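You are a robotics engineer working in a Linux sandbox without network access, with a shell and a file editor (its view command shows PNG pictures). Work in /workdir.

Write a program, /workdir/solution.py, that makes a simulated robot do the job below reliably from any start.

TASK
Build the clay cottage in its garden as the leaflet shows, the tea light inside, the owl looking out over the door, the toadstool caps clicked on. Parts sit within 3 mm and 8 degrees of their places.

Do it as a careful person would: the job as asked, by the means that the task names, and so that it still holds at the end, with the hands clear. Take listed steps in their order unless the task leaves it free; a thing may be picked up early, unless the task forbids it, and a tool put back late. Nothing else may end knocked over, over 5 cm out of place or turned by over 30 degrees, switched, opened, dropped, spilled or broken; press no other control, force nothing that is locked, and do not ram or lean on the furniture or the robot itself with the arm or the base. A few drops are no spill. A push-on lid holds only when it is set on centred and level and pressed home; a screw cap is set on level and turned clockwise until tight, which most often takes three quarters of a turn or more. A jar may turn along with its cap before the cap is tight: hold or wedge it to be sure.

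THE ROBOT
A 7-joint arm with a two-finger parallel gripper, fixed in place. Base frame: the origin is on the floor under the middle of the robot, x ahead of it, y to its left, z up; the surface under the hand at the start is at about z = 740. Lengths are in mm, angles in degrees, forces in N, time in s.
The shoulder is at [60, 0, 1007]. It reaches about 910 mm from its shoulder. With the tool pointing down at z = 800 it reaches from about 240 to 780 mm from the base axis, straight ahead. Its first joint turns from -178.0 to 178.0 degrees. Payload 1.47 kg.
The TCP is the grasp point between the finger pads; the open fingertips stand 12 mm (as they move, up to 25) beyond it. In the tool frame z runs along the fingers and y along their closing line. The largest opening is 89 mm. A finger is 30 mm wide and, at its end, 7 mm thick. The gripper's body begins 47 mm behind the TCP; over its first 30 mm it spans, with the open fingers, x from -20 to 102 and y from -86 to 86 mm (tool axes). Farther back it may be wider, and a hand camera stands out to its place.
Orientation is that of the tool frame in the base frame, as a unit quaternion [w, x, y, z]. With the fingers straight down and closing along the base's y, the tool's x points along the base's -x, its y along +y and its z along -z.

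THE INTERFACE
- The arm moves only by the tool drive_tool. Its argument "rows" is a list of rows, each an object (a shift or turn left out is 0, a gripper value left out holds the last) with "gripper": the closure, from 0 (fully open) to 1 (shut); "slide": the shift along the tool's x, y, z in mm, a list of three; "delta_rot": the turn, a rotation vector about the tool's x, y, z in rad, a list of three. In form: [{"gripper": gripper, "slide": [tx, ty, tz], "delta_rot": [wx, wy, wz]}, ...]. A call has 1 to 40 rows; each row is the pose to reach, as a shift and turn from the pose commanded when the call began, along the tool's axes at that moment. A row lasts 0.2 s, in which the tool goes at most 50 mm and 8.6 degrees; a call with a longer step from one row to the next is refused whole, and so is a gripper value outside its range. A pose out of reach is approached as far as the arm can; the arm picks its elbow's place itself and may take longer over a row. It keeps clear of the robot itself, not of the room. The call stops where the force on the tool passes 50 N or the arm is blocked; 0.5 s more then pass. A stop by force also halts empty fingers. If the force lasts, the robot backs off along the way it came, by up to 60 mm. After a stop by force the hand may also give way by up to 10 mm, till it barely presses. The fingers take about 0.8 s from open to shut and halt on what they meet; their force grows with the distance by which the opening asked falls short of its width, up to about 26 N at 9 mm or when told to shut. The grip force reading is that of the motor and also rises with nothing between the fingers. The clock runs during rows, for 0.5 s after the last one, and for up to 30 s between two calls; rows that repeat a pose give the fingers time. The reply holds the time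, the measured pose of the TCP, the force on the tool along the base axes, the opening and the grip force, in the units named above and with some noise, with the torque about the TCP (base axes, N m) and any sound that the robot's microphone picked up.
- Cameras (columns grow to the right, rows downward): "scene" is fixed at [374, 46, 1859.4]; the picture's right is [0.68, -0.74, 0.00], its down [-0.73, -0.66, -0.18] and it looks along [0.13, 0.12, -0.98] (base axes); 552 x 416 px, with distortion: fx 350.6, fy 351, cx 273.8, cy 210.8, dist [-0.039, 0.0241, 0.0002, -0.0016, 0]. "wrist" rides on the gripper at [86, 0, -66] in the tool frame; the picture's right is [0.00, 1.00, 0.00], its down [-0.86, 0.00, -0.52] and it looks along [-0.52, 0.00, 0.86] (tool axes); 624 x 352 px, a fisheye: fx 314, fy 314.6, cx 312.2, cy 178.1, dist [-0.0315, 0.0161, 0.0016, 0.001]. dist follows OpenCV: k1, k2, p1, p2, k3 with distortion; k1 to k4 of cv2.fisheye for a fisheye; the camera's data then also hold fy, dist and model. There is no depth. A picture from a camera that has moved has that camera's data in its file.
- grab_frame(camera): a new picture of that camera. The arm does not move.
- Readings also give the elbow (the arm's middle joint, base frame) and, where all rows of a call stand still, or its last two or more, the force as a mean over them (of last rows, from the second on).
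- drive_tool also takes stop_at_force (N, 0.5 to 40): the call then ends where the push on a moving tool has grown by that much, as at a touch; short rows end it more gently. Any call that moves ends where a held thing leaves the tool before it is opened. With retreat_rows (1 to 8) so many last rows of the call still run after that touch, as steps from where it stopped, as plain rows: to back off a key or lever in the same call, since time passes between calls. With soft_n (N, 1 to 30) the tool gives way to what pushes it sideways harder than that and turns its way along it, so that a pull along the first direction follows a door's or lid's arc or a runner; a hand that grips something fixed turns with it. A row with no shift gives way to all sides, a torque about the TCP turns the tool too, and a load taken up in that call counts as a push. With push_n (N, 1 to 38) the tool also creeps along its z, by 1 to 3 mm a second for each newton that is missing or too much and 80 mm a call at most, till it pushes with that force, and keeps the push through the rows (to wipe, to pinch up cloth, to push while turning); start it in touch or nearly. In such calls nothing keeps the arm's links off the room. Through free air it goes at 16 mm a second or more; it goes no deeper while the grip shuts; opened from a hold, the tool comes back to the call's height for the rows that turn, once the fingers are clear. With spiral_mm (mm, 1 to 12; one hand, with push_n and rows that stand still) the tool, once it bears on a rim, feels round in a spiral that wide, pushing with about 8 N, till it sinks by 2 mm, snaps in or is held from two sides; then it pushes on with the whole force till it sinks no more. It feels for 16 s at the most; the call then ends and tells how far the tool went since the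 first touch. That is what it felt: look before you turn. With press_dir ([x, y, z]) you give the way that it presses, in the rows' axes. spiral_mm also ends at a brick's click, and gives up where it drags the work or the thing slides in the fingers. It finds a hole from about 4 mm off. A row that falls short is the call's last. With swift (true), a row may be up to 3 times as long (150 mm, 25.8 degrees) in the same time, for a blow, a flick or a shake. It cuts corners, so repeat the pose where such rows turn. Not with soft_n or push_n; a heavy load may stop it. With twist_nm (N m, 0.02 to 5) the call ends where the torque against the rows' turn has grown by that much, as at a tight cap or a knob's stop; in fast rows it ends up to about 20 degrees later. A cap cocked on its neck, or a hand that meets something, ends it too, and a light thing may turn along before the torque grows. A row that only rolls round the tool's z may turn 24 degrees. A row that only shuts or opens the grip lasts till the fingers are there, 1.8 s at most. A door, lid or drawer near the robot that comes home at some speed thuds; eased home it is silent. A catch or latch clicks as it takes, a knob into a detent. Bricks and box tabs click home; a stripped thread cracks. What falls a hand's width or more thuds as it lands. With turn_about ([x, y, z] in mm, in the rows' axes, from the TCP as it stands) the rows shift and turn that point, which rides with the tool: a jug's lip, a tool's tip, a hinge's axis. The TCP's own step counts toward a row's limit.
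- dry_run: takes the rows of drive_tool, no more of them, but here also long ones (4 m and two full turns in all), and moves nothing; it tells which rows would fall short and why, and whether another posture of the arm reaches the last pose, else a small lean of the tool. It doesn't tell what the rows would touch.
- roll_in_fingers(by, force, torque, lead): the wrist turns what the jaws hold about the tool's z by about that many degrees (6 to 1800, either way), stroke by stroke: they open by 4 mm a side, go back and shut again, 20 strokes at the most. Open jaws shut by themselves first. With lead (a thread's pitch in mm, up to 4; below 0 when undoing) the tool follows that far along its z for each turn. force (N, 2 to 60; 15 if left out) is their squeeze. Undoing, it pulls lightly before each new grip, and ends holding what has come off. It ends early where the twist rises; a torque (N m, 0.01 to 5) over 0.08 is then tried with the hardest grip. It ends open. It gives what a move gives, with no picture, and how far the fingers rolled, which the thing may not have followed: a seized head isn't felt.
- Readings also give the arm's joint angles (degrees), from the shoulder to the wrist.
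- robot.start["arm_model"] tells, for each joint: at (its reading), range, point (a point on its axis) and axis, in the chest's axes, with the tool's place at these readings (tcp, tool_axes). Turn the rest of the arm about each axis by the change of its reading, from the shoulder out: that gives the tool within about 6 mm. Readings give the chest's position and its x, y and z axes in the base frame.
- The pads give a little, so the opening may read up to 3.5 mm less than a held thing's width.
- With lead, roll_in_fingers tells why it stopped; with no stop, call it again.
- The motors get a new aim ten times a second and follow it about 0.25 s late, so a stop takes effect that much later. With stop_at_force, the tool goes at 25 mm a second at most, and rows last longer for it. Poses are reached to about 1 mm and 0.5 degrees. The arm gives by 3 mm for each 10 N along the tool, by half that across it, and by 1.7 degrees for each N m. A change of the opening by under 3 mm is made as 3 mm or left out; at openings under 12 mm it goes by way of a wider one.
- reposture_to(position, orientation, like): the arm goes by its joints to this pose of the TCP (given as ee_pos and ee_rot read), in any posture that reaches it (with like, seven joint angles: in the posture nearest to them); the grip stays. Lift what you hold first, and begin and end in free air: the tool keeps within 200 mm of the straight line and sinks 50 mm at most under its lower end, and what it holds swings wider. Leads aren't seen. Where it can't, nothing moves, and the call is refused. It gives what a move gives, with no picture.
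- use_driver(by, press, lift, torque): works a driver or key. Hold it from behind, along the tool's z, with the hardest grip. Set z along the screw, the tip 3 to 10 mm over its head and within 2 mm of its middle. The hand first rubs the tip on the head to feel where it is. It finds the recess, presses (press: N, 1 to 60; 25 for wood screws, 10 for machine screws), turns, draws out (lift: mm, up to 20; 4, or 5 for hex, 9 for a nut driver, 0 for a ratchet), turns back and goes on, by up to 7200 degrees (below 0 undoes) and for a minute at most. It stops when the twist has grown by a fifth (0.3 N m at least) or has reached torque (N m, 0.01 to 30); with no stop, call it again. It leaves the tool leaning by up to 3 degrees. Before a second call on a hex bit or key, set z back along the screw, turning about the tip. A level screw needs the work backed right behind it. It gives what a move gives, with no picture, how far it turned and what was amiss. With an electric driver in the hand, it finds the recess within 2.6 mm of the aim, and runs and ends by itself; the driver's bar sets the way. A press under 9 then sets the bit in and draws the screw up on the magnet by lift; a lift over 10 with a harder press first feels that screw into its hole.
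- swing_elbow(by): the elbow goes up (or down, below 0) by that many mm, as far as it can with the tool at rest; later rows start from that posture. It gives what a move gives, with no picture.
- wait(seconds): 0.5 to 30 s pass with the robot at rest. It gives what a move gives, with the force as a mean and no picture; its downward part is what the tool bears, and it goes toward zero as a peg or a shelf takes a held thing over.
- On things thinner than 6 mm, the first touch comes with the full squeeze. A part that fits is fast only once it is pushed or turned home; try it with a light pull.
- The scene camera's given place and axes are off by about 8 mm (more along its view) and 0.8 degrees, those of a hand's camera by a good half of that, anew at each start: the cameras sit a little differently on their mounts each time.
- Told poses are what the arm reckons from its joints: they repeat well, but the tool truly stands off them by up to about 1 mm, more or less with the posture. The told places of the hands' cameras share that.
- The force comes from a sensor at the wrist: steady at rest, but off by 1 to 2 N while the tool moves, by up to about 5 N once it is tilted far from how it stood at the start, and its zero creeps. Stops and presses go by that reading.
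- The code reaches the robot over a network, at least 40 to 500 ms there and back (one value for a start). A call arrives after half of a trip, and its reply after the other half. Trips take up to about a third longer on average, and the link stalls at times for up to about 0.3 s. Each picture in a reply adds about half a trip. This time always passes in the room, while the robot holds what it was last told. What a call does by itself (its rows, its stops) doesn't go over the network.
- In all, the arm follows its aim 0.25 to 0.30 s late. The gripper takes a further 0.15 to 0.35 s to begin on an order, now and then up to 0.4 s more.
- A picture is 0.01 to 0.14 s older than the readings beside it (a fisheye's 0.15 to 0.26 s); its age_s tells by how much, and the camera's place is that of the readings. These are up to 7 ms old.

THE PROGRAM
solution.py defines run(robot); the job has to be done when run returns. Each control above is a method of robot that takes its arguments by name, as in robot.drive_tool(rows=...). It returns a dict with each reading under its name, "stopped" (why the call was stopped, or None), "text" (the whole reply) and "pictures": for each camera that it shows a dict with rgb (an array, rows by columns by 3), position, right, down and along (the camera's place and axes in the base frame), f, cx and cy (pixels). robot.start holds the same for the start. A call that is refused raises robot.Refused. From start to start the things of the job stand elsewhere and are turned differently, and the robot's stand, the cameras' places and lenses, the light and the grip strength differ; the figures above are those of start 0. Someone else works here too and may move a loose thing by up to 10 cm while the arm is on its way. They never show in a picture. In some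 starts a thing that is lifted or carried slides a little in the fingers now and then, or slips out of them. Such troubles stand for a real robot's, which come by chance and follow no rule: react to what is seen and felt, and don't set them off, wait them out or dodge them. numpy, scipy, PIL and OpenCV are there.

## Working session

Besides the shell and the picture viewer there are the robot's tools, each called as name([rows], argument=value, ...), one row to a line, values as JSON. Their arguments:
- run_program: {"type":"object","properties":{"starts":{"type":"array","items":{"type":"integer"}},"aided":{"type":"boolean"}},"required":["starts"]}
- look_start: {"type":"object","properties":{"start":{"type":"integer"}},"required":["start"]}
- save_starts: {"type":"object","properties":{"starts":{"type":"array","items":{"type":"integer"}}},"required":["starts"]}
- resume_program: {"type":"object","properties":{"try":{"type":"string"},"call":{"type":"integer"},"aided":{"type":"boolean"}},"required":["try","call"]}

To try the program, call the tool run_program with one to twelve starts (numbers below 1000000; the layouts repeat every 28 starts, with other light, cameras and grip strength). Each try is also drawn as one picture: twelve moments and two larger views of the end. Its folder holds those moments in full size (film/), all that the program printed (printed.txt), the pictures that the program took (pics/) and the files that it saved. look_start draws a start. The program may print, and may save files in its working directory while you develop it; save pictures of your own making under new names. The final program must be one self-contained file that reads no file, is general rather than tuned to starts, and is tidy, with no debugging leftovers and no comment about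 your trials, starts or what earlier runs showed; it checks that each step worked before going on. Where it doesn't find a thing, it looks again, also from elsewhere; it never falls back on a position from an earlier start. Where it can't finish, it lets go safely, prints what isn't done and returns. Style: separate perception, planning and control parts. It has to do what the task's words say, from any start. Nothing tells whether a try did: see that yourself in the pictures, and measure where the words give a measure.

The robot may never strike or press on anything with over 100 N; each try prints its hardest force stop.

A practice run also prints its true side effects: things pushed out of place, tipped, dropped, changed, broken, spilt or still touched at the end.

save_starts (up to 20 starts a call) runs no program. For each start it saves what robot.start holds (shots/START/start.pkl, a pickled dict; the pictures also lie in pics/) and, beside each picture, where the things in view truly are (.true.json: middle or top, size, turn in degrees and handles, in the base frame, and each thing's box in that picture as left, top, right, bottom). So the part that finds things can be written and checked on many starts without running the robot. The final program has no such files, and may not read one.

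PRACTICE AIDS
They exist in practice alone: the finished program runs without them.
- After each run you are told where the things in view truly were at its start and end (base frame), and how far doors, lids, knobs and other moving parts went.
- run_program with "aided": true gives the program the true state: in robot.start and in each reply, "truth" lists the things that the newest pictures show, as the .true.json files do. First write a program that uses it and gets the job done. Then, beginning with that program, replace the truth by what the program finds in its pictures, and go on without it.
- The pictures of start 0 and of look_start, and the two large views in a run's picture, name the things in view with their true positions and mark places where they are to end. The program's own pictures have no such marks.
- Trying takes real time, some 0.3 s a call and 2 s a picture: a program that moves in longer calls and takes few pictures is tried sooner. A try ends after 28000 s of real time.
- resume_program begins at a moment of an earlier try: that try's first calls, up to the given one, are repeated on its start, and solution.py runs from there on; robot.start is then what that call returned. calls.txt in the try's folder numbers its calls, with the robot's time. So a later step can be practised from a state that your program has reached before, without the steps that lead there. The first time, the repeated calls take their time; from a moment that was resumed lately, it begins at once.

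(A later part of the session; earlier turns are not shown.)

```bash
cd /workdir && cat src/a_geometry.py src/b_kit.py
```

```text
"""Builds the clay cottage night light in its garden, in the order of the leaflet."""
import functools
import itertools
from dataclasses import dataclass, field

import cv2
import numpy as np
from scipy import ndimage
from scipy.spatial import ConvexHull
from scipy.spatial.transform import Rotation

# ======================================================================================
# Geometry. Poses are 4 x 4 matrices; lengths are in mm and angles in degrees.
# ======================================================================================

TABLE_Z = 740.0


def shift(x=0.0, y=0.0, z=0.0):
    pose = np.eye(4)
    pose[:3, 3] = x, y, z
    return pose


def turn(x=0.0, y=0.0, z=0.0):
    """The pose of a rotation vector."""
    pose = np.eye(4)
    pose[:3, :3] = Rotation.from_rotvec([x, y, z], degrees=True).as_matrix()
    return pose


def step(delta):
    """The pose of a shift (first three numbers) and a rotation vector (last three)."""
    return shift(*delta[:3]) @ turn(*delta[3:])


def difference(a, b):
    """The six numbers for which a @ step(...) is b."""
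    relative = inverse(a) @ b
    return np.r_[relative[:3, 3], Rotation.from_matrix(relative[:3, :3]).as_rotvec(degrees=True)]


def inverse(pose):
    return np.linalg.inv(pose)


def apply(pose, points):
    return np.asarray(points, float) @ pose[:3, :3].T + pose[:3, 3]


def on_table(x, y, yaw=0.0):
    return shift(x, y, TABLE_Z) @ turn(z=yaw)


def raised(pose, height):
    return shift(z=height) @ pose


def yaw_of(pose):
    return np.degrees(np.arctan2(pose[1, 0] - pose[0, 1], pose[0, 0] + pose[1, 1]))


def tilt_of(pose):
    return np.degrees(np.arccos(np.clip(pose[2, 2], -1, 1)))


def wrap(angle):
    return (angle + 180) % 360 - 180


def unit(vectors):
    return vectors / (np.linalg.norm(vectors, axis=-1, keepdims=True) + 1e-12)


def box(x, y, z):
    """The corners of a box; each argument is a pair of limits, or a width about zero."""
    return np.array(list(itertools.product(*[v if np.ndim(v) else (-v / 2, v / 2) for v in (x, y, z)])), float)


def lathe(profile, at=(0, 0), sides=24):
    """The points of a solid turned about z, from pairs of diameter and height."""
    angles = np.arange(sides) * 2 * np.pi / sides
    return np.array([(at[0] + d / 2 * np.cos(a), at[1] + d / 2 * np.sin(a), z) for d, z in profile for a in angles])


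def slab(outline, y):
    """The points of an outline in x and z, drawn out between two values of y."""
    return np.array([(x, side, z) for x, z in outline for side in y], float)


def oval(middle, size):
    """The points of an ellipsoid."""
    ball = lathe([(np.cos(a), np.sin(a) / 2) for a in np.radians([-80, -55, -28, 0, 28, 55, 80])], sides=14)
    return ball * size + middle


class Shape:
    """A union of coloured convex solids, each given by its corner points."""

    CREASE = np.cos(np.radians(32))

    def __init__(self, *solids, spacing=2.0):
        planes, colours, samples = [], [], []
        for points, colour in solids:
            hull = ConvexHull(points)
            _, first = np.unique(hull.equations.round(4), axis=0, return_index=True)
            planes.append(hull.equations[first])
            colours += [colour] * len(first)
            samples += self._edge_samples(hull, spacing)
        self.first_plane = np.cumsum([0] + [len(p) for p in planes[:-1]])
        self.solid_of = np.repeat(np.arange(len(planes)), [len(p) for p in planes])
        self.planes = np.vstack(planes)
        self.colours = np.array(colours, float)
        self.points, self.tangents, self.left, self.right = np.array(samples).transpose(1, 0, 2)
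        self.corners = np.vstack([points for points, _ in solids])
        self.low, self.high = self.corners.min(0), self.corners.max(0)
        self.middle = (self.low + self.high) / 2
        self.radius = np.linalg.norm(self.corners - self.middle, axis=1).max()

    @staticmethod
    def _edge_samples(hull, spacing):
        samples = []
        normals = hull.equations[:, :3]
        for facet, corners in enumerate(hull.simplices):
            for k, other in enumerate(hull.neighbors[facet]):
                if other > facet and normals[facet] @ normals[other] < 0.9999:
                    a, b = hull.points[np.delete(corners, k)]
                    count = max(1, round(np.linalg.norm(b - a) / spacing))
                    samples += [(a + (b - a) * (i + 0.5) / count, unit(b - a), normals[facet], normals[other])
                                for i in range(count)]
        return samples

    def edges_from(self, eye):
        """Points and tangents of the creases and outlines that face an eye."""
        sight = eye - self.points
        left, right = (sight * self.left).sum(1) > 0, (sight * self.right).sum(1) > 0
        keep = (left != right) | (left & ((self.left * self.right).sum(1) < self.CREASE))
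        return self.points[keep], self.tangents[keep]

    def cast(self, eye, rays):
        """For each ray from an eye, the distance to the first face that it meets and that face."""
        slope = rays @ self.planes[:, :3].T
        slope[slope == 0] = 1e-12
        reach = -(self.planes[:, :3] @ eye + self.planes[:, 3]) / slope
        entering = np.where(slope < 0, reach, -np.inf)
        enter = np.maximum.reduceat(entering, self.first_plane, axis=1)
        leave = np.minimum.reduceat(np.where(slope > 0, reach, np.inf), self.first_plane, axis=1)
        enter[(enter > leave) | (enter < 0)] = np.inf
        solid = enter.argmin(1)
        return enter.min(1), np.where(self.solid_of == solid[:, None], entering, -np.inf).argmax(1)

    def distance(self, points):
        """How far each point is outside the shape, at least; below zero inside."""
        outside = points @ self.planes[:, :3].T + self.planes[:, 3]
        return np.maximum.reduceat(outside, self.first_plane, axis=1).min(1)

# ======================================================================================
# The kit. Each shape stands on z = 0; the fronts of the plate, the gables and the owl face -y.
# ======================================================================================

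TABLE_COLOUR = (128, 116, 106)
GRASS, GROOVE, FIR, HOLE = (130, 173, 101), (60, 88, 46), (56, 104, 74), (20, 25, 15)
CREAM, WHITE, STONE, PAPER = (236, 228, 204), (228, 228, 224), (160, 158, 155), (225, 220, 210)
DOWEL, OAK, BEAM, AMBER = (200, 175, 130), (175, 142, 100), (85, 58, 38), (225, 175, 60)
TILE, RED, CLAY, FEATHER, BLUE = (185, 76, 63), (205, 70, 62), (200, 130, 92), (172, 110, 72), (62, 100, 175)

PLATE_TOP, GROOVE_FLOOR, RACK_FLOOR = 14.0, 4.0, 6.0
HOUSE, TRUNK = (-42.0, 24.0), (72.0, 42.0)
STEMS, FENCE_SLOTS = ((52.0, -22.0), (96.0, -14.0)), ((-58.0, -74.0), (28.0, -74.0))
GABLE_OFFSET, WALL_OFFSET, RIDGE_PEG_OFFSET, RIDGE_TOP = 42.0, 40.0, 36.0, 76.0
RACK_PITCH = 52.0


def peg(at, bottom, top):
    return lathe([(6, bottom), (6, top - 1.5), (3.5, top)], at, 12), DOWEL


def arch(width, height, y):
    top = [(width / 2 * np.cos(a), height - width / 2 * (1 - np.sin(a))) for a in np.linspace(0, np.pi, 9)]
    return slab(top + [(-width / 2, 0), (width / 2, 0)], y)


def window(diameter, height, y):
    angles = np.arange(16) * np.pi / 8
    return slab(np.c_[np.cos(angles), np.sin(angles)] * diameter / 2 + (0, height), y), BEAM


def plate_shape():
    """Grooves and hollows are drawn on as dark patches, and a lighter one stands for each stepping stone."""
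    corners = [(sx * (95 + 30 * np.cos(a)), sy * (62 + 30 * np.sin(a)), z) for sx in (-1, 1) for sy in (-1, 1)
               for a in np.linspace(0, np.pi / 2, 6) for z in (0, PLATE_TOP)]
    skin = (PLATE_TOP - 1, PLATE_TOP + 0.05)
    x, y = HOUSE
    hollows = [box(101.2, 10.2, skin) + (x, y + side * GABLE_OFFSET, 0) for side in (-1, 1)]
    hollows += [box(10.2, 2 * GABLE_OFFSET, skin) + (x + side * WALL_OFFSET, y, 0) for side in (-1, 1)]
    hollows += [box(29.2, 14.2, skin) + (x, y - GABLE_OFFSET, 0), lathe([(39.4, z) for z in skin], HOUSE)]
    hollows += [box(63.4, 15.4, skin) + (*slot, 0) for slot in FENCE_SLOTS]
    stone = lathe([(1, PLATE_TOP - 1), (1, PLATE_TOP + 0.3)]) * (18, 12, 1)
    solids = [(np.array(corners), GRASS)] + [(hollow, GROOVE) for hollow in hollows]
    solids += [(apply(shift(x, y) @ turn(z=angle), stone), (185, 180, 170))
               for x, y, angle in ((-40, -34, 0), (-26, -48, -20), (-15, -62, 0))]
    solids += [(lathe([(19.6, PLATE_TOP), (16, 30)], TRUNK), (100, 65, 50)), peg(TRUNK, 30, 80)]
    for stem in STEMS:
        solids += [(lathe([(16, PLATE_TOP), (13.2, 32)], stem), (215, 210, 195)), peg(stem, 32, 39)]
    return Shape(*solids)


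def rack_shape():
    cuts = [-18, -7.25, 7.25] + [k * RACK_PITCH + side * 5.2 for k in range(1, 5) for side in (-1, 1)] + [226]
    return Shape((box(70, (-18, 226), (0, RACK_FLOOR)), OAK),
                 *[(box(70, span, (0, 14)), OAK) for span in zip(cuts[::2], cuts[1::2])])


def gable_shape(*openings):
    solids = [(slab([(-50, 0), (50, 0), (50, 72), (0, 112), (-50, 72)], (-4.5, 4.5)), CREAM)]
    for side in (-1, 1):
        solids += [(box((side * a, side * b), (0, 9.3), (11.5, 67.8)), CREAM) for a, b in ((31, 35), (45.2, 49.6))]
    return Shape(*solids, *openings)


def roof_shape():
    def layer(side, low, high, y):
        return slab([(side * 62, low), (side * 62, high), (0, low + 49.6), (0, high + 49.6)], y)

    solids = [(box(15.6, 109, (57, RIDGE_TOP)), TILE)]
    for side in (-1, 1):
        solids += [(layer(side, 8, 14.4, (-54.5, 54.5)), TILE),
                   (box(7.2, 7.2, (RIDGE_TOP, 85.3)) + (0, side * RIDGE_PEG_OFFSET, 0), DOWEL)]
        solids += [(layer(side, 0, 8, (end * 47.6, end * 54.5)), BEAM) for end in (-1, 1)]
    return Shape(*solids)


def owl_shape():
    solids = [(lathe([(21.4, 0), (21.4, 18), (19.6, 26), (19, 30), (18, 34.7)]), FEATHER),
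              (oval((0, -9.8, 17), (13.4, 3, 11.5)), (215, 205, 185))]
    for side in (-1, 1):
        solids += [(lathe([(5.8, 33.7), (4.7, 38), (1.5, 41)], (side * 7.3, 0), 10), FEATHER),
                   (oval((side * 4.5, -8.4, 30.3), (8.2, 3, 8.2)), WHITE),
                   (oval((side * 10.7, 1, 17), (3, 12.2, 16.3)), (110, 65, 40))]
    return Shape(*solids, spacing=1.5)


def fence_shape():
    picket = slab([(-4.6, 10), (4.6, 10), (4.6, 35.6), (0, 41.7), (-4.6, 35.6)], (-2.9, 2.9))
    return Shape((box(62, 14, (0, 10.3)), WHITE), (box(48, 4.5, (16, 23)), WHITE),
                 *[(picket + (12 * k, 0, 0), WHITE) for k in range(-2, 3)])


def turned_shape(profile, colour, *extras):
    return Shape((lathe(profile, sides=32), colour), *extras, spacing=1.5)


def bore(top):
    return lathe([(6.8, top - 1), (6.8, top + 0.05)], sides=16), HOLE


SHAPES = {
    "plate": plate_shape(),
    "rack": rack_shape(),
    "leaflet": Shape((apply(shift(z=3) @ turn(x=-30), box(420, (0, 2), (0, 297))), PAPER), spacing=6),
    "door": Shape((arch(28, 54, (-6.5, 6.5)), BLUE), spacing=1.5),
    "side wall": Shape((box(73.6, 9, (0, 72)), CREAM), window(28.4, 44, (-4.6, 4.6))),
    "doorway gable": gable_shape(window(22.3, 80, (-4.6, 0)), (arch(30.6, 55.4, (-4.6, 4.6)), (100, 88, 72))),
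    "window gable": gable_shape(window(28.4, 44, (-4.6, 0))),
    "roof": roof_shape(),
    "owl": owl_shape(),
    "fence": fence_shape(),
    "chimney": Shape((box(22.2, 22.2, (0, 26)), STONE), (box(26, 26, (26, 29.6)), STONE), peg((0, 0), 29.6, 39),
                     spacing=1.5),
    "tea light": turned_shape([(37, 0), (37, 18.8)], WHITE,
                              (lathe([(4.5, 18.8), (8.7, 25), (6, 30.5), (1, 36)], sides=12), AMBER)),
    "chimney pot": turned_shape([(15.8, 0), (15.8, 16)], CLAY, bore(16)),
    "large tier": turned_shape([(52.5, 0), (54, 9), (18, 20)], FIR, bore(20)),
    "medium tier": turned_shape([(43, 0), (44, 9), (18, 20)], FIR, bore(20)),
    "small tier": turned_shape([(31.5, 0), (32, 10), (2, 33.8)], FIR),
    "cap": turned_shape([(29.6, 0), (29.6, 8), (27.6, 11), (23, 13.8), (16, 16), (2, 17.5)], RED),
}



# The smallest turn about z after which a part looks the same.
ROUND = 15
SYMMETRY = {"plate": 360, "rack": 360, "leaflet": 360, "doorway gable": 360, "window gable": 360, "owl": 360,
            "door": 180, "side wall": 180, "roof": 180, "fence": 180, "chimney": 90, "tea light": ROUND,
            "chimney pot": ROUND, "large tier": ROUND, "medium tier": ROUND, "small tier": ROUND, "cap": ROUND}

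FULL_OPENING, TAKING_GAP, RELEASE_GAP = 88.0, 7.0, 3.5


@dataclass
class Hold:
    """Two faces for the pads: their distance, the heights that the pads cover, and the turns of the hand."""
    width: float
    lowest: float
    span: float
    headings: tuple = (0,)
    cost: float = 0.0
    offsets: tuple = (0,)


HOLDS = {
    "door": [Hold(13, 34, 18)],
    "tea light": [Hold(37, 10, 9)],
    "doorway gable": [Hold(9, 87, 20, (0, 180))],
    "window gable": [Hold(9, 87, 20, (0, 180))],
    "side wall": [Hold(9, 54, 18)],
    "roof": [Hold(15.6, 60, 16, (90,)), Hold(79.2, 77, 8, cost=8)],
    "owl": [Hold(21.4, 8, 18, (0, 180)), Hold(24, 8, 18, (90, 270))],
    "chimney": [Hold(26, 14, 16)],
    "chimney pot": [Hold(15.8, 3, 13)],
    "large tier": [Hold(54, 1.5, 7.5)],
    "medium tier": [Hold(44, 1.5, 7.5)],
    "small tier": [Hold(32, 1.5, 8.5)],
    "fence": [Hold(5.8, 18, 18), Hold(57.2, 16, 18, (90,), 1, (0, -9, 9))],
    "cap": [Hold(29.6, 1.5, 6.5)],
}


@dataclass
class Seat:
    """A part's place in the frame of what it sits on, and how far above it the part first meets its guides."""
    name: str
    host: str
    pose: np.ndarray
    depth: float


def seats(name, host, depth, *places):
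    return [Seat(name, host, shift(x, y, z) @ turn(z=yaw), depth) for x, y, z, yaw in places]


# In the leaflet's order; the seats within a step are filled in any order.
STEPS = [
    seats("tea light", "plate", 10, (*HOUSE, GROOVE_FLOOR, 0)),
    seats("door", "plate", 10, (HOUSE[0], HOUSE[1] - GABLE_OFFSET, GROOVE_FLOOR, 0)),
    seats("doorway gable", "plate", 54, (HOUSE[0], HOUSE[1] - GABLE_OFFSET, GROOVE_FLOOR, 0)),
    seats("window gable", "plate", 10, (HOUSE[0], HOUSE[1] + GABLE_OFFSET, GROOVE_FLOOR, 180)),
    seats("side wall", "plate", 84, *[(HOUSE[0] + side * WALL_OFFSET, HOUSE[1], GROOVE_FLOOR, 90) for side in (-1, 1)]),
    seats("roof", "plate", 10, (*HOUSE, 58.4, 0)),
    seats("owl", "roof", 9.5, (0, -RIDGE_PEG_OFFSET, RIDGE_TOP, 0)),
    seats("chimney", "roof", 9.5, (0, RIDGE_PEG_OFFSET, RIDGE_TOP, 0)),
    seats("chimney pot", "chimney", 9.5, (0, 0, 29.6, 0)),
    seats("large tier", "plate", 50, (*TRUNK, 30, 0)),
    seats("medium tier", "plate", 30, (*TRUNK, 50, 0)),
    seats("small tier", "plate", 10, (*TRUNK, 70, 0)),
    seats("fence", "plate", 10, *[(*slot, GROOVE_FLOOR, 0) for slot in FENCE_SLOTS]),
    seats("cap", "plate", 7, *[(*stem, 32, 0) for stem in STEMS]),
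]
RACKED = [("door", 0), ("side wall", 1), ("side wall", 2), ("doorway gable", 3), ("window gable", 4)]
LOOSE = ["roof", "large tier", "medium tier", "small tier", "tea light", "fence", "fence", "cap", "cap", "owl",
         "chimney pot", "chimney"]
```

```bash
cd /workdir && cat src/c_vision.py
```

```text
# ======================================================================================
# Perception: cameras, and fitting the shapes to the edges in their pictures.
# ======================================================================================

# Brightness and two colour differences; the latter weigh more, since shade leaves them alone.
COLOUR_AXES = np.array([[0.5, 0.5, 0.5], [1.2, -1.2, 0.0], [0.6, 0.6, -1.2]], np.float32)
PROFILE_STEP = 0.5
CELL = 2.0


@dataclass(eq=False)
class Body:
    """A shape at a pose in the base frame, with the bodies that stand on it."""
    name: str
    shape: Shape
    pose: np.ndarray
    riders: list = field(default_factory=list)

    @property
    def middle(self):
        return apply(self.pose, self.shape.middle)

    def at(self, pose):
        return Body(self.name, self.shape, pose)

    def move_to(self, pose):
        for rider in self.riders:
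            rider.move_to(pose @ inverse(self.pose) @ rider.pose)
        self.pose = pose
        self.__dict__.pop("relief", None)

    def with_riders(self):
        return [self] + [body for rider in self.riders for body in rider.with_riders()]

    def distance(self, points):
        return self.shape.distance(apply(inverse(self.pose), points))

    def relief(self):
        """The first cell of the table's grid under the body, and the body's heights from there on."""
        corners = apply(self.pose, self.shape.corners)[:, :2] / CELL
        first, last = np.floor(corners.min(0)).astype(int), np.ceil(corners.max(0)).astype(int)
        cells = np.mgrid[first[0]:last[0] + 1, first[1]:last[1] + 1].reshape(2, -1).T
        eye = self.middle + (0, 0, 1e6)
        rays = unit(np.c_[cells * CELL, np.full(len(cells), TABLE_Z)] - eye) @ self.pose[:3, :3]
        depth = np.concatenate([self.shape.cast(apply(inverse(self.pose), eye), some)[0]
                                for some in np.array_split(rays, len(rays) // 2000 + 1)])
        return first, np.maximum(eye[2] - depth, 0).astype(np.float32).reshape(last - first + 1)


class View:
    """A picture with its camera, and the bodies of the hand that stand in its way."""

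    def __init__(self, picture, correction=np.eye(4), hand=()):
        self.rgb = picture["rgb"].astype(np.float32)
        self.size = np.array(self.rgb.shape[1::-1])
        self.told = shift(*picture["position"])
        axes = np.array([picture["right"], picture["down"], picture["along"]], float).T
        self.told[:3, :3] = Rotation.from_matrix(axes).as_matrix()
        self.pose = self.told @ correction
        self.focal = np.array([picture["f"], picture.get("fy", picture["f"])])
        self.centre = np.array([picture["cx"], picture["cy"]])
        self.dist = np.array(picture.get("dist", np.zeros(5)), float)
        self.fisheye = picture.get("model") == "fisheye"
        self.hand = list(hand)
        self.features = cv2.GaussianBlur(self.rgb @ COLOUR_AXES.T, (0, 0), 0.6)

    @property
    def eye(self):
        return self.pose[:3, 3]

    def project(self, points):
        """The pixels of points in the base frame."""
        p = apply(inverse(self.pose), points)
        if self.fisheye:
            radius = np.hypot(p[..., 0], p[..., 1]) + 1e-9
            angle = np.arctan2(radius, p[..., 2])
            flat = p[..., :2] * (angle * np.polyval(np.r_[self.dist[::-1], 1], angle ** 2) / radius)[..., None]
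        else:
            k1, k2, p1, p2, k3 = self.dist
            x, y = (np.clip(p[..., i] / np.maximum(p[..., 2], 1), -2, 2) for i in (0, 1))
            r2 = x * x + y * y
            scale = 1 + r2 * (k1 + r2 * (k2 + r2 * k3))
            flat = np.stack([x * scale + 2 * p1 * x * y + p2 * (r2 + 2 * x * x),
                             y * scale + 2 * p2 * x * y + p1 * (r2 + 2 * y * y)], -1)
        return flat * self.focal + self.centre

    def rays(self, pixels):
        """The directions, in the base frame, in which pixels look."""
        flat = ((np.asarray(pixels, float) - self.centre) / self.focal).reshape(-1, 1, 2)
        undistort = cv2.fisheye.undistortPoints if self.fisheye else cv2.undistortPoints
        flat = undistort(flat, np.eye(3), self.dist).reshape(-1, 2)
        return unit(np.c_[flat, np.ones(len(flat))]) @ self.pose[:3, :3].T

    def shows(self, pixels, margin=2):
        inside = ((pixels >= margin) & (pixels <= self.size - 1 - margin)).all(-1)
        if self.fisheye:
            inside &= np.linalg.norm((pixels - self.centre) / self.focal, axis=-1) < 1.03
        return inside

    def cast(self, rays, bodies):
        """For each ray: the distance, colour and index of the first body that it meets (-1: the table)."""
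        depth, owner = np.full(len(rays), np.inf), np.full(len(rays), -1)
        colour = np.tile(np.array(TABLE_COLOUR, float), (len(rays), 1))
        for index, body in enumerate(list(bodies) + self.hand):
            towards = body.middle - self.eye
            near = np.flatnonzero(towards @ towards - np.maximum(rays @ towards, 0) ** 2 < body.shape.radius ** 2)
            if len(near):
                reach, face = body.shape.cast(apply(inverse(body.pose), self.eye), rays[near] @ body.pose[:3, :3])
                first = reach < depth[near]
                near, face = near[first], face[first]
                upward = body.shape.planes[face, :3] @ body.pose[2, :3]
                depth[near], owner[near] = reach[first], index
                colour[near] = body.shape.colours[face] * (0.58 + 0.42 * upward)[:, None]
        return depth, colour, owner


def sample(image, pixels):
    """Interpolates an image at a table of pixels."""
    pixels = pixels.astype(np.float32)
    return cv2.remap(image, pixels[..., 0], pixels[..., 1], cv2.INTER_LINEAR, borderMode=cv2.BORDER_REPLICATE)


class Edges:
    """The edges that a body should show in a view, and how well the picture bears them out nearby."""

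    def __init__(self, view, body, others, reach, frame, most=450):
        self.view = view
        points, tangents = body.shape.edges_from(apply(inverse(body.pose), view.eye))
        world = apply(body.pose, points)
        pixels = view.project(world)
        along = view.project(world + 0.1 * tangents @ body.pose[:3, :3].T) - pixels
        pixel_size = np.linalg.norm(world - view.eye, axis=1) / view.focal[0]
        keep = np.flatnonzero(view.shows(pixels, 3) & (np.linalg.norm(along, axis=1) * pixel_size > 0.025))
        keep = keep[::max(1, len(keep) // (2 * most))]
        normals = unit(along[keep])[:, ::-1] * (1, -1)
        contrast = np.zeros((0, 3))
        if len(keep):
            contrast = self._expected_contrast(world[keep], pixels[keep], normals, body, others)
        clear = np.linalg.norm(contrast, axis=1) > 14
        keep = keep[clear]
        self.points, self.pixels, self.normals = apply(inverse(frame), world[keep]), pixels[keep], normals[clear]
        self.offsets = np.arange(-reach, reach + PROFILE_STEP / 2, PROFILE_STEP)
        self.response = self._response(unit(contrast[clear])) if len(keep) else np.zeros((0, len(self.offsets)))
        level = max(np.median(view.features[::8, ::8, 0]), 40.0)
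        self.strength = self.response / (self.response + 0.035 * level)

    def __len__(self):
        return len(self.points)

    def _expected_contrast(self, world, pixels, normals, body, others):
        """The step in colour across each edge; zero where it is hidden or borders on the hand."""
        view, bodies = self.view, [body] + list(others)
        distance = np.linalg.norm(world - view.eye, axis=1)
        before, after = (view.cast(view.rays(pixels + side * 0.6 * normals), bodies) for side in (-1, 1))
        own = [(owner == 0) & (np.abs(depth - distance) < 7) for depth, _, owner in (before, after)]
        free = [(depth > distance - 7) & (owner < len(bodies)) for depth, _, owner in (before, after)]
        return (after[1] - before[1]) @ COLOUR_AXES.T * ((own[0] | own[1]) & free[0] & free[1])[:, None]

    def _response(self, contrast):
        """The slope of the picture across each edge, in the expected sense."""
        offsets = np.r_[self.offsets[0] - PROFILE_STEP, self.offsets, self.offsets[-1] + PROFILE_STEP]
        across = self.pixels[:, None] + offsets[:, None] * self.normals[:, None]
        along = (self.normals[:, ::-1] * (1, -1))[:, None]
        colours = sum(sample(self.view.features, across + k * along) for k in (-1.2, 0, 1.2)) / 3
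        profile = (colours * contrast[:, None]).sum(2)
        return np.maximum(profile[:, 2:] - profile[:, :-2], 0) / (2 * PROFILE_STEP)

    def offset_at(self, pose):
        """How far across its edge each point lies when the body is at a pose."""
        return ((self.view.project(apply(pose, self.points)) - self.pixels) * self.normals).sum(1)

    def slopes(self, pose):
        """The change of those offsets with each of the six numbers of a step of the body."""
        here = self.offset_at(pose)
        return np.stack([(self.offset_at(pose @ step(0.05 * e)) - here) / 0.05 for e in np.eye(6)], 1)

    def match(self, offsets, tolerance):
        """The distance from each offset to the best edge of the picture near it, and that edge's strength."""
        r = self.response
        peak = (r[:, 1:-1] >= r[:, :-2]) & (r[:, 1:-1] > r[:, 2:])
        closeness = np.exp(-0.5 * ((self.offsets[1:-1] - offsets[:, None]) / tolerance) ** 2)
        best = (peak * np.sqrt(r[:, 1:-1]) * closeness).argmax(1)
        rows = np.arange(len(r))
        a, b, c = (r[rows, best + k] for k in range(3))
        found = self.offsets[best + 1] + PROFILE_STEP * np.clip((a - c) / (2 * (a - 2 * b + c) - 1e-9), -1, 1)
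        return found - offsets, self.strength[rows, best + 1] * peak[rows, best]

    def weighted_match(self, pose, tolerance):
        error, strength = self.match(self.offset_at(pose), tolerance)
        return error, strength ** 2 / (1 + (error / (0.6 * tolerance)) ** 2) ** 2


@dataclass
class Fit:
    """A pose, the share of the expected edges that the pictures bear out, and how many there are."""
    pose: np.ndarray
    score: float
    count: int


def search_pose(edge_sets, pose, spans):
    """The best pose on a grid that reaches as far as spans along the six numbers of a step."""
    slopes = [edges.slopes(pose) for edges in edge_sets]
    speed = np.sqrt((np.vstack(slopes) ** 2).mean(0)) + 1e-6
    counts = np.minimum(np.ceil(np.array(spans) * speed / 0.8), 12).astype(int)
    grid = np.array(list(itertools.product(*[np.linspace(-s, s, 2 * n + 1) for s, n in zip(spans, counts)])))
    total = np.zeros(len(grid))
    for edges, slope in zip(edge_sets, slopes):
        rows = np.arange(0, len(edges), max(1, sum(map(len, edge_sets)) // 350))
        table = ndimage.gaussian_filter1d(edges.strength[rows] ** 2, 1.0, axis=1)
        table[:, [0, -1]] = 0
        index = np.rint((grid @ slope[rows].T - edges.offsets[0]) / PROFILE_STEP).astype(int)
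        total += table[np.arange(len(rows)), np.clip(index, 0, table.shape[1] - 1)].sum(1)
    return pose @ step(grid[total.argmax()])


def refine_pose(edge_sets, pose, prior, sigmas, tolerances):
    """Least squares on the matched edges, held to a prior pose by sigmas for the six numbers of a step."""
    stiffness = np.diag(1 / np.maximum(sigmas, 1e-3) ** 2)
    for tolerance in tolerances:
        normal, gradient = stiffness.copy(), stiffness @ difference(pose, prior)
        for edges in edge_sets:
            error, weight = edges.weighted_match(pose, tolerance)
            slope = edges.slopes(pose)
            normal += slope.T @ (slope * weight[:, None])
            gradient += slope.T @ (weight * error)
        pose = pose @ step(np.linalg.solve(normal, gradient))
    return pose


def fit_body(views, body, others, sigmas, spans=None, frame=None):
    """Fits a body to views, starting at its pose; with spans, a search of that reach comes first.

    Sigmas and spans count along the axes of frame, or else along those of the body.
    """
    frame = body.pose if frame is None else frame
    local = inverse(frame) @ body.pose

    def edges_at(at, reach):
        return [edges for edges in (Edges(view, body.at(at @ local), others, reach, at) for view in views) if len(edges)]

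    pose, edge_sets = frame, []
    if spans is not None:
        nearest = min(np.linalg.norm(body.middle - view.eye) for view in views)
        travel = np.linalg.norm(spans[:3]) + np.radians(max(spans[3:])) * body.shape.radius
        edge_sets = edges_at(pose, min(np.ceil(travel * views[0].focal[0] / nearest) + 2, 45))
        if edge_sets:
            pose = search_pose(edge_sets, pose, spans)
    for tolerances in ((2.5, 2.0, 1.5), (1.5, 1.2, 1.0), (1.0, 1.0)):
        edge_sets = edges_at(pose, 5)
        if not edge_sets:
            return Fit(body.pose, 0.0, 0)
        pose = refine_pose(edge_sets, pose, frame, sigmas, tolerances)
    error, strength = np.hstack([edges.match(edges.offset_at(pose), 1.0) for edges in edge_sets])
    return Fit(pose @ local, float(np.mean((np.abs(error) < 0.8) & (strength > 0.4))), len(error))


def calibrate_camera(views, body):
    """Finds together how the hand's camera sits on its mount and where a body is, from many sides of it."""
    fits = [(view, fit_body([view], body, [], (20, 20, 10, 1, 1, 5), (18, 18, 9, 0, 0, 0))) for view in views]
    fits = [(view, fit) for view, fit in fits if fit.score > 0.5 and fit.count > 150]
    matrix = np.vstack([np.c_[view.told[:3, :3], -np.eye(3)[:, :2]] for view, _ in fits] + [0.02 * np.eye(5)])
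    wanted = np.concatenate([(body.pose - fit.pose)[:3, 3] for _, fit in fits] + [np.zeros(5)])
    first = np.linalg.lstsq(matrix, wanted, rcond=None)[0]
    correction, pose = shift(*first[:3]), shift(*first[3:]) @ body.pose
    sigmas = np.array([8, 8, 8, 0.8, 0.8, 0.8, 30, 30, 0.1, 0.02, 0.02, 10])
    for tolerance in (4.0, 3.0, 2.0, 1.5, 1.0, 1.0):
        normal = np.diag(1 / sigmas ** 2)
        gradient = normal @ np.r_[difference(correction, np.eye(4)), difference(pose, on_table(*pose[:2, 3], yaw_of(pose)))]
        for view, _ in fits:
            view.pose = view.told @ correction
            edges = Edges(view, body.at(pose), [], 8, pose)
            error, weight = edges.weighted_match(pose, tolerance)
            weight *= 30 / len(edges)
            moved = [view.pose @ step(-0.05 * e) @ inverse(view.pose) @ pose for e in np.eye(6)]
            slope = np.c_[np.stack([edges.offset_at(m) / 0.05 for m in moved], 1), edges.slopes(pose)]
            normal += slope.T @ (slope * weight[:, None])
            gradient += slope.T @ (weight * error)
        delta = np.linalg.solve(normal, gradient)
        correction, pose = correction @ step(delta[:6]), pose @ step(delta[6:])
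    for view in views:
        view.pose = view.told @ correction
    return correction, pose
```

```bash
cd /workdir && cat src/d_search.py
```

```text
# ======================================================================================
# Perception: finding things by their colours and outlines.
# ======================================================================================

TONE_AXES = np.array([[1 / 3, 1, 0], [1 / 3, -1, -1], [1 / 3, 0, 1]], np.float32)
ON_TABLE = (20, 20, 0.3, 0.1, 0.1, 20)


def tone_of(rgb):
    """Brightness and two colour ratios, as logarithms."""
    return np.log(np.asarray(rgb, np.float32) + 8) @ TONE_AXES


def likeness(deviation, darker, brighter, hue):
    light = deviation[..., 0] / np.where(deviation[..., 0] < 0, darker, brighter)
    return np.exp(-0.5 * (light ** 2 + (deviation[..., 1:] ** 2).sum(-1) / hue ** 2))


def table_tone(views, plate):
    """The tone of the table around the plate."""
    around = np.mgrid[-190:191:8, -160:161:8, 0:1].reshape(3, -1).T
    around = apply(plate.pose, around[plate.shape.distance(around) > 15])
    tones = []
    for view in views:
        pixels = view.project(around)
        tones.append(tone_of(sample(view.rgb, pixels[None])[0])[view.shows(pixels)])
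    return np.median(np.vstack(tones), 0)


class ColourMap:
    """Which pixels of a view show bare table, and which show a colour of the kit."""

    def __init__(self, view, table):
        self.view = view
        tones = tone_of(cv2.GaussianBlur(view.rgb, (0, 0), 0.6)) - table
        weight = likeness(tones, 0.25, 0.2, 0.06)[..., None].astype(np.float32)
        spread = cv2.blur(cv2.blur(np.dstack([tones * weight, weight]), (41, 41)), (41, 41))
        self.tones = tones - spread[..., :3] / (spread[..., 3:] + 0.02)
        self.table = likeness(self.tones, 0.4, 0.11, 0.045)
        self.bare = self.table / (self.table + 0.05)
        self.shares = {}

    def share(self, colour):
        """For each pixel, the chance that it shows this colour."""
        if colour not in self.shares:
            tone = tone_of(colour) - tone_of(TABLE_COLOUR)
            alike = likeness(self.tones - tone, 0.5, 0.3, 0.05 + 0.17 * np.hypot(*tone[1:]))
            self.shares[colour] = (alike / (alike + self.table + 0.05)).astype(np.float32)
        return self.shares[colour]

    def spots(self, body, others, most):
        """Poses for a body that bring it onto the patches of its main colour that the other bodies don't explain."""
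        view = self.view
        colour, anchor, size = main_colour(body)
        sigma = np.clip(0.25 * size * view.focal[0] / (view.eye[2] - anchor[2]), 1.5, 25)
        share = cv2.GaussianBlur(self.share(colour), (0, 0), sigma)
        surround = cv2.GaussianBlur(self.bare, (0, 0), 2.5 * sigma + 3)
        rows, columns = np.nonzero((share == ndimage.maximum_filter(share, int(4 * sigma))) & (share > 0.2))
        if not len(rows):
            return []
        pixels = np.c_[columns, rows]
        rays = view.rays(pixels)
        points = view.eye + rays * (anchor[2] - view.eye[2]) / np.minimum(rays[:, 2:], -0.1)
        owner = view.cast(rays, others)[2]
        unexplained = [k < 0 or k < len(others) and main_colour(others[k])[0] != colour for k in owner]
        merit = share[rows, columns] * (0.1 + surround[rows, columns]) * view.shows(pixels) * unexplained
        merit *= np.hypot(*(points - SHOULDER)[:, :2].T) < 1200
        return [shift(*points[k] - anchor) @ body.pose for k in np.argsort(-merit)[:most] if merit[k] > 0.03]

    def match(self, body, others, slide=0):
        """How well a body's colours match, with none of them around it, after the best shift of up to slide pixels."""
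        view = self.view
        corners = view.project(apply(body.pose, body.shape.corners))
        low, high = corners.min(0), corners.max(0)
        stride = max(1, int(np.sqrt(np.prod(high - low + 8)) / 32))
        first, last = (low - 5 * stride).astype(int), (high + 5 * stride).astype(int)
        grid = np.mgrid[first[0]:last[0] + 1:stride, first[1]:last[1] + 1:stride].transpose(1, 2, 0)
        pixels = grid.reshape(-1, 2)
        rays = view.rays(pixels)
        reach, face = body.shape.cast(apply(inverse(body.pose), view.eye), rays @ body.pose[:3, :3])
        depth = view.cast(rays, others)[0]
        covered, shown = np.isfinite(reach), view.shows(pixels, 0)
        gap = ndimage.distance_transform_edt(~covered.reshape(grid.shape[:2])).ravel()
        inside, around = covered & (reach < depth) & shown, (gap > 1.2) & (gap < 4.5) & np.isinf(depth) & shown
        if inside.sum() < max(0.4 * covered.sum(), 8):
            return None, np.zeros(3)
        steps = np.arange(-3, 4) * slide / 3 if slide else [0]
        moves = np.array(list(itertools.product(steps, steps)))

        def total(image, chosen):
            return sample(image, pixels[chosen] + moves[:, None]).sum(1) if chosen.any() else 0

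        colours = body.shape.colours[face]
        filled = sum(total(self.share(tuple(colour)), inside & (colours == colour).all(1))
                     for colour in np.unique(colours[inside], axis=0)) / inside.sum()
        count = around.sum() + 1
        score = (filled * (1 - total(self.share(main_colour(body)[0]), around) / count) ** 2
                 * (0.25 + 0.75 * (total(self.bare, around) + 1) / count))
        here, there = view.rays(view.project(body.middle) + [(0, 0), moves[score.argmax()]])
        return score.max(), (body.middle - view.eye)[2] * (there / there[2] - here / here[2])


def main_colour(body):
    """The colour that most of a body shows from above, the middle of that area, and its width."""
    colour, middle, width = top_view(body.name, tuple(body.pose[2, :3].round(1)))
    return colour, apply(body.pose, middle), width


@functools.lru_cache
def top_view(name, up):
    shape = SHAPES[name]
    across = np.linalg.svd([up])[2][1:]
    steps = np.linspace(-shape.radius, shape.radius, 60)
    eye = shape.middle + 1e5 * np.array(up)
    rays = unit(shape.middle + np.array(list(itertools.product(steps, steps))) @ across - eye)
    reach, face = shape.cast(eye, rays)
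    seen = np.isfinite(reach)
    colours, kind, counts = np.unique(shape.colours[face[seen]], axis=0, return_inverse=True, return_counts=True)
    points = (eye + rays[seen] * reach[seen, None])[kind.ravel() == counts.argmax()]
    return tuple(colours[counts.argmax()]), points.mean(0), np.sqrt(counts.max()) * (steps[1] - steps[0])


@dataclass
class Sighting:
    body: Body
    score: float


def search(name, maps, others, rests=(np.eye(4),), most=4):
    """The likeliest places of a thing that lies on the table in one of the resting poses, best first."""
    guesses = []
    for colour_map, rest in itertools.product(maps, rests):
        start = Body(name, SHAPES[name], shift(z=TABLE_Z) @ rest)
        turns = range(0, SYMMETRY[name] if tilt_of(rest) < 1 else 360, 15 if start.shape.radius > 30 else 30)
        for pose in colour_map.spots(start, others, most):
            anchor = main_colour(start.at(pose))[1]
            slide = 3 + 0.12 * start.shape.radius * colour_map.view.focal[0] / np.linalg.norm(anchor - colour_map.view.eye)
            best = Sighting(None, 0.0)
            for angle in turns:
                body = start.at(shift(*anchor) @ turn(z=angle) @ shift(*-anchor) @ pose)
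                score, move = colour_map.match(body, others, slide)
                if score and score > best.score:
                    best = Sighting(body.at(shift(*move) @ body.pose), score)
            if best.score > 0.12:
                guesses.append(best)
    sightings = []
    for guess in distinct(guesses)[:most + 2]:
        sightings.append(confirm(guess.body, maps, others))
    return distinct(sightings)


def distinct(sightings):
    """The sightings, best first, without those that lie on a better one."""
    kept = []
    for sighting in sorted(sightings, key=lambda sighting: -sighting.score):
        if all(np.linalg.norm(sighting.body.middle - other.body.middle) > 0.7 * other.body.shape.radius for other in kept):
            kept.append(sighting)
    return kept


def confirm(body, maps, others):
    """Fits a guess to the nearest views of it, and scores it by edges and by colours."""
    seeing = [m for m in maps if m.match(body, others)[0] is not None]
    seeing = sorted(seeing, key=lambda m: np.linalg.norm(m.view.eye - body.middle))[:3]
    if not seeing:
        return Sighting(body, 0.0)
    symmetry = SYMMETRY[body.name]
    about = body.shape.middle * (1, 1, 0)
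    turns = range(0, 360, 180 if body.shape.radius > 40 else 30) if symmetry == 360 else [0]
    fits = [fit_body([m.view for m in seeing], body.at(body.pose @ shift(*about) @ turn(z=angle) @ shift(*-about)),
                     others, ON_TABLE, (6, 6, 0, 0, 0, 0 if symmetry == ROUND else 10)) for angle in turns]
    fit = max(fits, key=lambda fit: fit.score)
    body = body.at(fit.pose)
    colours = np.mean([m.match(body, others, 1)[0] or 0.0 for m in seeing])
    return Sighting(body, np.sqrt(fit.score * colours))


def table_plan(maps, image_of, points):
    """The mean, over the views that show them, of the maps' values at a table of points."""
    total, count = np.zeros(points.shape[:-1], np.float32), np.zeros(points.shape[:-1], np.float32)
    for colour_map in maps:
        pixels = colour_map.view.project(points)
        shown = colour_map.view.shows(pixels)
        total += shown * sample(image_of(colour_map), pixels)
        count += shown
    return total / np.maximum(count, 1)


def search_leaflet(maps, others):
    """The leaflet's foot is a straight border of its own length between paper and bare table."""
    pitch, half = 8, SHAPES["leaflet"].high[0]
    cells = np.mgrid[-500:1300:pitch, -1000:1200:pitch, TABLE_Z:TABLE_Z + 1].transpose(1, 2, 3, 0)[:, :, 0]
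    window = np.mgrid[-32:33, -32:33, 0:1].transpose(1, 2, 3, 0)[:, :, 0] * pitch
    paper, bare = table_plan(maps, lambda m: m.share(PAPER), cells), table_plan(maps, lambda m: m.bare, cells)
    strips = [(paper, -half, half, 0, 80), (1 - bare, -half, 40 - half, 0, 40), (1 - bare, half - 40, half, 0, 40),
              (bare, -half, half, -24, 0), (bare, -half - 40, -half, 0, 24), (bare, half, half + 40, 0, 24)]
    guesses = []
    for yaw in range(0, 360, 4):
        x, y, _ = apply(turn(z=-yaw), window).transpose(2, 0, 1)
        score = 1.0
        for image, left, right, front, back in strips:
            kernel = ((x > left) & (x < right) & (y > front) & (y < back)).astype(np.float32)
            score = score * cv2.filter2D(image, -1, kernel / kernel.sum(), borderType=cv2.BORDER_CONSTANT)
        x, y, _ = cells.reshape(-1, 3)[score.argmax()]
        guesses.append(Sighting(Body("leaflet", SHAPES["leaflet"], on_table(x, y, yaw)), score.max()))
    sightings = []
    for guess in distinct(guesses)[:3]:
        fit = fit_body([m.view for m in maps], guess.body, others, ON_TABLE, (24, 10, 0, 0, 0, 4))
        sightings.append(Sighting(guess.body.at(fit.pose), fit.score * min(1.0, 5 * guess.score)))
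    return distinct(sightings)
```

```bash
cd /workdir && cat src/e_planning.py
```

```text
# ======================================================================================
# Planning: the arm's reach, room for the hand, grips and routes.
# ======================================================================================

SHOULDER = np.array([60.0, 0.0, 1007.0])
UPPER_ARM, FOREARM, WRIST_LENGTH, WRIST_OFFSET = 297.7, 351.2, 246.8, 76.0
LEAST_STRETCH, FULL_STRETCH, COLUMN_RADIUS = 160.0, 642.0, 100.0
TOOL_DOWN = turn(y=180)
LEANS = (0, 3, -3, 8, -8, 16, -16, 24, -24, 32, -32, 40, -40, 48, -48)
HOVER, CRUISING_HEIGHT, TURN_PER_ROW = 8.0, 130.0, 7.5


class Posture:
    """How the arm stands for each of some tool poses, with its elbow up."""

    def __init__(self, poses):
        tcp, sideways, axis = poses[:, :3, 3] - SHOULDER, poses[:, :3, 0], poses[:, :3, 2]
        outward = unit(tcp - (tcp * axis).sum(1, keepdims=True) * axis)
        wrist = tcp - WRIST_LENGTH * axis - WRIST_OFFSET * outward
        stretch = np.linalg.norm(wrist, axis=1, keepdims=True)
        along = (UPPER_ARM ** 2 + stretch ** 2 - FOREARM ** 2) / (2 * stretch)
        upward = unit((0, 0, 1) - wrist * wrist[:, 2:] / stretch ** 2)
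        elbow = wrist * along / stretch + upward * np.sqrt(np.maximum(UPPER_ARM ** 2 - along ** 2, 0))
        self.links = SHOULDER + np.stack([elbow + share * (wrist - elbow) for share in np.linspace(0, 1, 6)], 1)
        self.twist = np.degrees(np.arctan2((np.cross(outward, sideways) * axis).sum(1), (outward * sideways).sum(1)))
        self.stretch = stretch[:, 0]
        self.reserve = np.minimum(FULL_STRETCH - self.stretch, np.hypot(*wrist[:, :2].T) - LEAST_STRETCH)


def fingertip(opening):
    """How far the fingertips stand beyond the TCP."""
    return np.sqrt(55 ** 2 - (opening / 2 - 9) ** 2) - 29.9


def finger_boxes(opening):
    inner, tip = opening / 2, fingertip(opening)
    return [box(width, (side * inner, side * (inner + thickness)), (tip - root, tip - end)) for side in (-1, 1)
            for width, thickness, root, end in ((32, 7.5, 45, 0), (20, 15, 45, 10), (34, 36, 70, 42))]


def box_surface(corners, spacing):
    low, high = corners.min(0), corners.max(0)
    grid = np.array(list(itertools.product(*[np.linspace(a, b, int((b - a) / spacing) + 2) for a, b in zip(low, high)])))
    return grid[((grid == low) | (grid == high)).any(1)]


@functools.lru_cache
def hand_points(opening):
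    """Points all over the hand, in the tool frame."""
    bulk = [box(44, opening + 88, (-77, -45)), box((20, 114), 76, (-100, -44)), box(84, 114, (-150, -75))]
    wrist = lathe([(104, z) for z in range(-290, -149, 14)])
    return np.vstack([box_surface(part, 6) for part in finger_boxes(opening)]
                     + [box_surface(part, 11) for part in bulk] + [wrist])


class Terrain:
    """The heights of the bodies on the table. What clears it also clears it from any higher place."""

    MARGINS = (1, 3, 6, 12)
    LINK_RADIUS = 64

    def __init__(self, bodies):
        patches = [body.relief for body in bodies] or [(np.zeros(2, int), np.zeros((1, 1), np.float32))]
        self.origin = np.min([corner for corner, _ in patches], 0) - self.LINK_RADIUS
        far = np.max([corner + heights.shape for corner, heights in patches], 0) + self.LINK_RADIUS
        ground = np.zeros(far - self.origin, np.float32)
        for corner, heights in patches:
            x, y = corner - self.origin
            area = ground[x:x + heights.shape[0], y:y + heights.shape[1]]
            np.maximum(area, heights, out=area)
        self.layers = np.stack([self._widen(ground, margin, cv2.MORPH_ELLIPSE) for margin in self.MARGINS], -1)
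        self.link_layer = self._widen(ground, self.LINK_RADIUS, cv2.MORPH_RECT)

    @staticmethod
    def _widen(ground, margin, outline):
        cells = 2 * int(np.ceil(margin / CELL)) + 1
        widened = cv2.dilate(ground, cv2.getStructuringElement(outline, (cells, cells)))
        return widened + margin * (widened > TABLE_Z + PLATE_TOP + 1)

    def _cells(self, points):
        cells = np.rint(points[..., :2] / CELL).astype(int) - self.origin
        return tuple(np.clip(cells[..., i], 0, self.link_layer.shape[i] - 1) for i in (0, 1))

    def room(self, poses, points):
        """For each pose, the widest margin by which points that ride with it clear the bodies; 0 if by none."""
        result = []
        for pose in poses:
            world = apply(pose, points)
            clear = (world[:, 2:] >= self.layers[self._cells(world)]).all(0)
            free = world[:, 2].min() > TABLE_Z + 0.5 and np.hypot(*(world - SHOULDER)[:, :2].T).min() > COLUMN_RADIUS
            result.append(max(np.array(self.MARGINS) * clear) * free)
        return np.array(result)

    def admits(self, posture, slack=0):
        """For each pose of a posture, whether the arm reaches it with its forearm clear."""
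        floor = np.maximum(self.link_layer[self._cells(posture.links)], TABLE_Z + self.LINK_RADIUS)
        return (posture.reserve > -slack) & (posture.links[..., 2] >= floor).all(1)


def pose_costs(poses, lift, terrain, points):
    """How awkward it is to bring the hand straight down by lift to each pose; infinite where it can't be done."""
    poses = np.asarray(poses)
    below, above = Posture(poses), Posture(raised(poses, lift))
    able = np.flatnonzero(terrain.admits(below) & (above.reserve > 0))
    room, twist = terrain.room(poses[able], points), np.abs(below.twist[able])
    costs = np.full(len(poses), np.inf)
    costs[able] = (np.where(room > 0, 12 / np.maximum(room, 1) - 1, np.inf)
                   + np.maximum(20 - above.reserve[able], 0) / 8 + np.maximum(twist - 155, 0) / 8 + twist / 400)
    return costs


@dataclass
class Grip:
    """A way to hold a part: the tool's pose in the part's frame, the width there, and what speaks against it."""
    tool: np.ndarray
    width: float
    depth: float
    cost: float

    def opening(self, gap):
        return min(self.width + 2 * gap, FULL_OPENING)


@functools.lru_cache
def grips_of(name):
    """The fingers come from above, or lean about their closing line with a corner of the pad leading."""
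    grips, shape = [], SHAPES[name]
    for hold in HOLDS[name]:
        for heading, offset, lean in itertools.product(hold.headings, hold.offsets, LEANS):
            sine, cosine = abs(np.sin(np.radians(lean))), np.cos(np.radians(lean))
            from_side = min(16, hold.span / 4 / max(sine, 1e-6))
            from_tip = (hold.span / 2 - from_side * sine) / cosine
            tool = (turn(z=heading) @ shift(z=hold.lowest + hold.span / 2) @ turn(y=lean) @ TOOL_DOWN
                    @ shift(x=np.sign(lean) * (16 - from_side) + offset, z=from_tip - fingertip(hold.width)))
            if (not offset or abs(lean) < 10) and shape.distance(apply(tool, hand_points(hold.width + 4))).min() > 0:
                cost = hold.cost + abs(lean) / 8 + abs(offset) / 8
                grips.append(Grip(tool, hold.width, shape.high[2] - hold.lowest, cost))
    return sorted(grips, key=lambda grip: grip.cost)


@dataclass
class Transfer:
    """A grip, with the poses of the part where it is taken and where it is set down."""
    grip: Grip
    source: np.ndarray
    target: np.ndarray
    cost: float


def alike(name, pose):
    """All the poses in which a part looks as it does in this one."""
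    return [pose @ turn(z=angle) for angle in range(0, 360, SYMMETRY[name])]


def plan_transfer(part, targets, depth, terrain):
    """The least awkward way to bring a part down by depth into one of the target poses, or None."""
    sources = alike(part.name, part.pose)
    targets = [pose for target in targets for pose in alike(part.name, target)]
    best = None
    for grip in grips_of(part.name):
        if best and grip.cost >= best.cost:
            break
        taking = pose_costs([pose @ grip.tool for pose in sources], grip.depth, terrain,
                            hand_points(grip.opening(TAKING_GAP)))
        if np.isfinite(taking.min()):
            setting = pose_costs([pose @ grip.tool for pose in targets], depth + HOVER, terrain,
                                 hand_points(grip.opening(RELEASE_GAP)))
            cost = grip.cost + taking.min() + setting.min()
            if cost < (best.cost if best else np.inf):
                best = Transfer(grip, sources[taking.argmin()], targets[setting.argmin()], cost)
    return best


def azimuth_of(point):
    return np.degrees(np.arctan2(*(point - SHOULDER)[1::-1]))


def from_polar(azimuth, radius, z, lean_x, lean_y, twist):
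    """A tool pose from its place about the shoulder, its lean there, and its twist."""
    return (shift(*SHOULDER[:2]) @ turn(z=azimuth) @ shift(radius, 0, z) @ turn(lean_x, lean_y) @ turn(x=180)
            @ turn(z=twist))


def to_polar(pose, wrist_angle):
    """The numbers for from_polar; the twist is counted on the same side of the wrist's stop as wrist_angle."""
    azimuth = azimuth_of(pose[:3, 3])
    local = turn(z=-azimuth) @ shift(*-SHOULDER[:2]) @ pose
    lean = unit(np.cross((0, 0, -1), local[:3, 2])) * (180 - tilt_of(local))
    twist = yaw_of(turn(x=180) @ turn(*-lean) @ local)
    return np.array([azimuth, local[0, 3], local[2, 3], *lean[:2], wrist_angle + wrap(twist - wrist_angle)])


def within_reach(pose):
    """The pose, drawn in towards the shoulder if the arm is too short for it."""
    inward = unit((SHOULDER - pose[:3, 3]) * (1, 1, 0))
    for _ in range(6):
        pose = shift(*inward * max(Posture(pose[None]).stretch[0] - FULL_STRETCH, 0)) @ pose
    return pose


def rise(pose, top):
    """The way straight up from a pose, as far as the arm's length allows."""
    heights = np.linspace(0, top - pose[2, 3], int((top - pose[2, 3]) / 15) + 2)[1:]
    return [pose] + [within_reach(raised(pose, height)) for height in heights]


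def plan_route(start, wrist_angle, goal, terrain, points):
    """Three legs, up, round the shoulder and down, on which points that ride with the tool stay clear; or None."""
    hanging = max(pose[2, 3] - apply(pose, points)[:, 2].min() for pose in (start, goal))
    distance = np.linalg.norm(goal[:2, 3] - start[:2, 3])
    lowest = max(start[2, 3], goal[2, 3], TABLE_Z + hanging + min(distance, CRUISING_HEIGHT))
    for extra, detour in itertools.product((0, 25, 60, 110, 170, 250), (0, 100, 200)):
        up, down = rise(start, lowest + extra), rise(goal, lowest + extra)[::-1]
        first, last = to_polar(up[-1], wrist_angle), to_polar(down[0], Posture(goal[None]).twist[0])
        shares = np.linspace(0, 1, int(max(np.abs(last - first) * (1, 0.1, 0.1, 0.5, 0.5, 0.25)) + detour / 5) + 2)
        across = np.array([within_reach(from_polar(*first + share * (last - first) - (0, bulge, 0, 0, 0, 0)))
                           for share, bulge in zip(shares, detour * np.sin(np.pi * shares))])
        if terrain.admits(Posture(across), slack=1).all() and terrain.room(across, points).min() >= 12:
            return [up, list(across), down]
    return None


def plan_look(point, distance, like, mount, terrain, points):
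    """A tool pose from which the camera sees a point, near to a distance and to the orientation of like; or None."""
    azimuth, options = azimuth_of(point), []
    for yaw, lean, farther, aside in itertools.product(range(-180, 180, 30), (0, 12, 24, 36, -15), (0, 30, 70, 130),
                                                       (4, 14, -4)):
        pose = turn(z=azimuth) @ turn(y=-lean) @ turn(z=yaw - azimuth) @ like
        pose[:3, 3] += point - apply(pose @ mount @ turn(x=aside), (0, 0, distance + farther))
        if (pose @ mount)[2, 2] < -0.45:
            options.append((abs(yaw) / 15 + abs(lean) / 6 + farther / 30 + abs(aside - 4) / 12, pose))
    poses = np.array([pose for _, pose in sorted(options, key=lambda option: option[0])])
    posture = Posture(poses)
    for pose in poses[terrain.admits(posture) & (np.abs(posture.twist) < 177)]:
        if terrain.room([pose], points)[0] >= 6:
            return pose
    return None


class Hunt:
    """Where a seat may truly lie beside the place where it was seen. Each miss rules some offsets out."""

    PITCH, PLAY, SPREAD = 0.2, 0.55, 0.9

    def __init__(self, shape):
        self.swing = np.radians(shape.high[0])
        self.offsets = np.mgrid[-14:15, -14:15, -3:4].transpose(1, 2, 3, 0) * (self.PITCH, self.PITCH, 0.25)
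        self.belief = (1 + ((self.offsets / (self.SPREAD, self.SPREAD, 0.6)) ** 2).sum(-1)) ** -3

    def likeliest(self):
        chance = ndimage.gaussian_filter(self.belief, (1.6, 1.6, 0.2 / self.swing / 0.25), mode="constant")
        x, y, yaw = self.offsets[np.unravel_index(chance.argmax(), chance.shape)]
        return shift(x, y) @ turn(z=yaw)

    def missed_at(self, offset):
        x, y, yaw = np.abs(self.offsets - (*offset[:2, 3], yaw_of(offset))).transpose(3, 0, 1, 2)
        self.belief[(x < self.PLAY) & (y + yaw * self.swing < self.PLAY)] *= 0.1


def timed(path, speed):
    """One pose for each row along a path, with a gentle start and end; speed is in mm a row."""
    steps = [difference(a, b) for a, b in zip(path, path[1:])]
    rows = [max(np.linalg.norm(s[:3]) / speed, np.linalg.norm(s[3:]) / TURN_PER_ROW, 1e-6) for s in steps]
    marks, ramp = np.r_[0, np.cumsum(rows)], 3
    count = int(np.ceil(marks[-1])) + min(ramp, int(3 * marks[-1]))
    pace = np.minimum(np.minimum(np.arange(1, count + 1), np.arange(count, 0, -1)), ramp)
    places = np.interp(np.cumsum(pace) / pace.sum() * marks[-1], marks, np.arange(len(path)))
    indices = np.minimum(places.astype(int), len(steps) - 1)
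    return [path[k] @ step(steps[k] * (place - k)) for k, place in zip(indices, places)]
```

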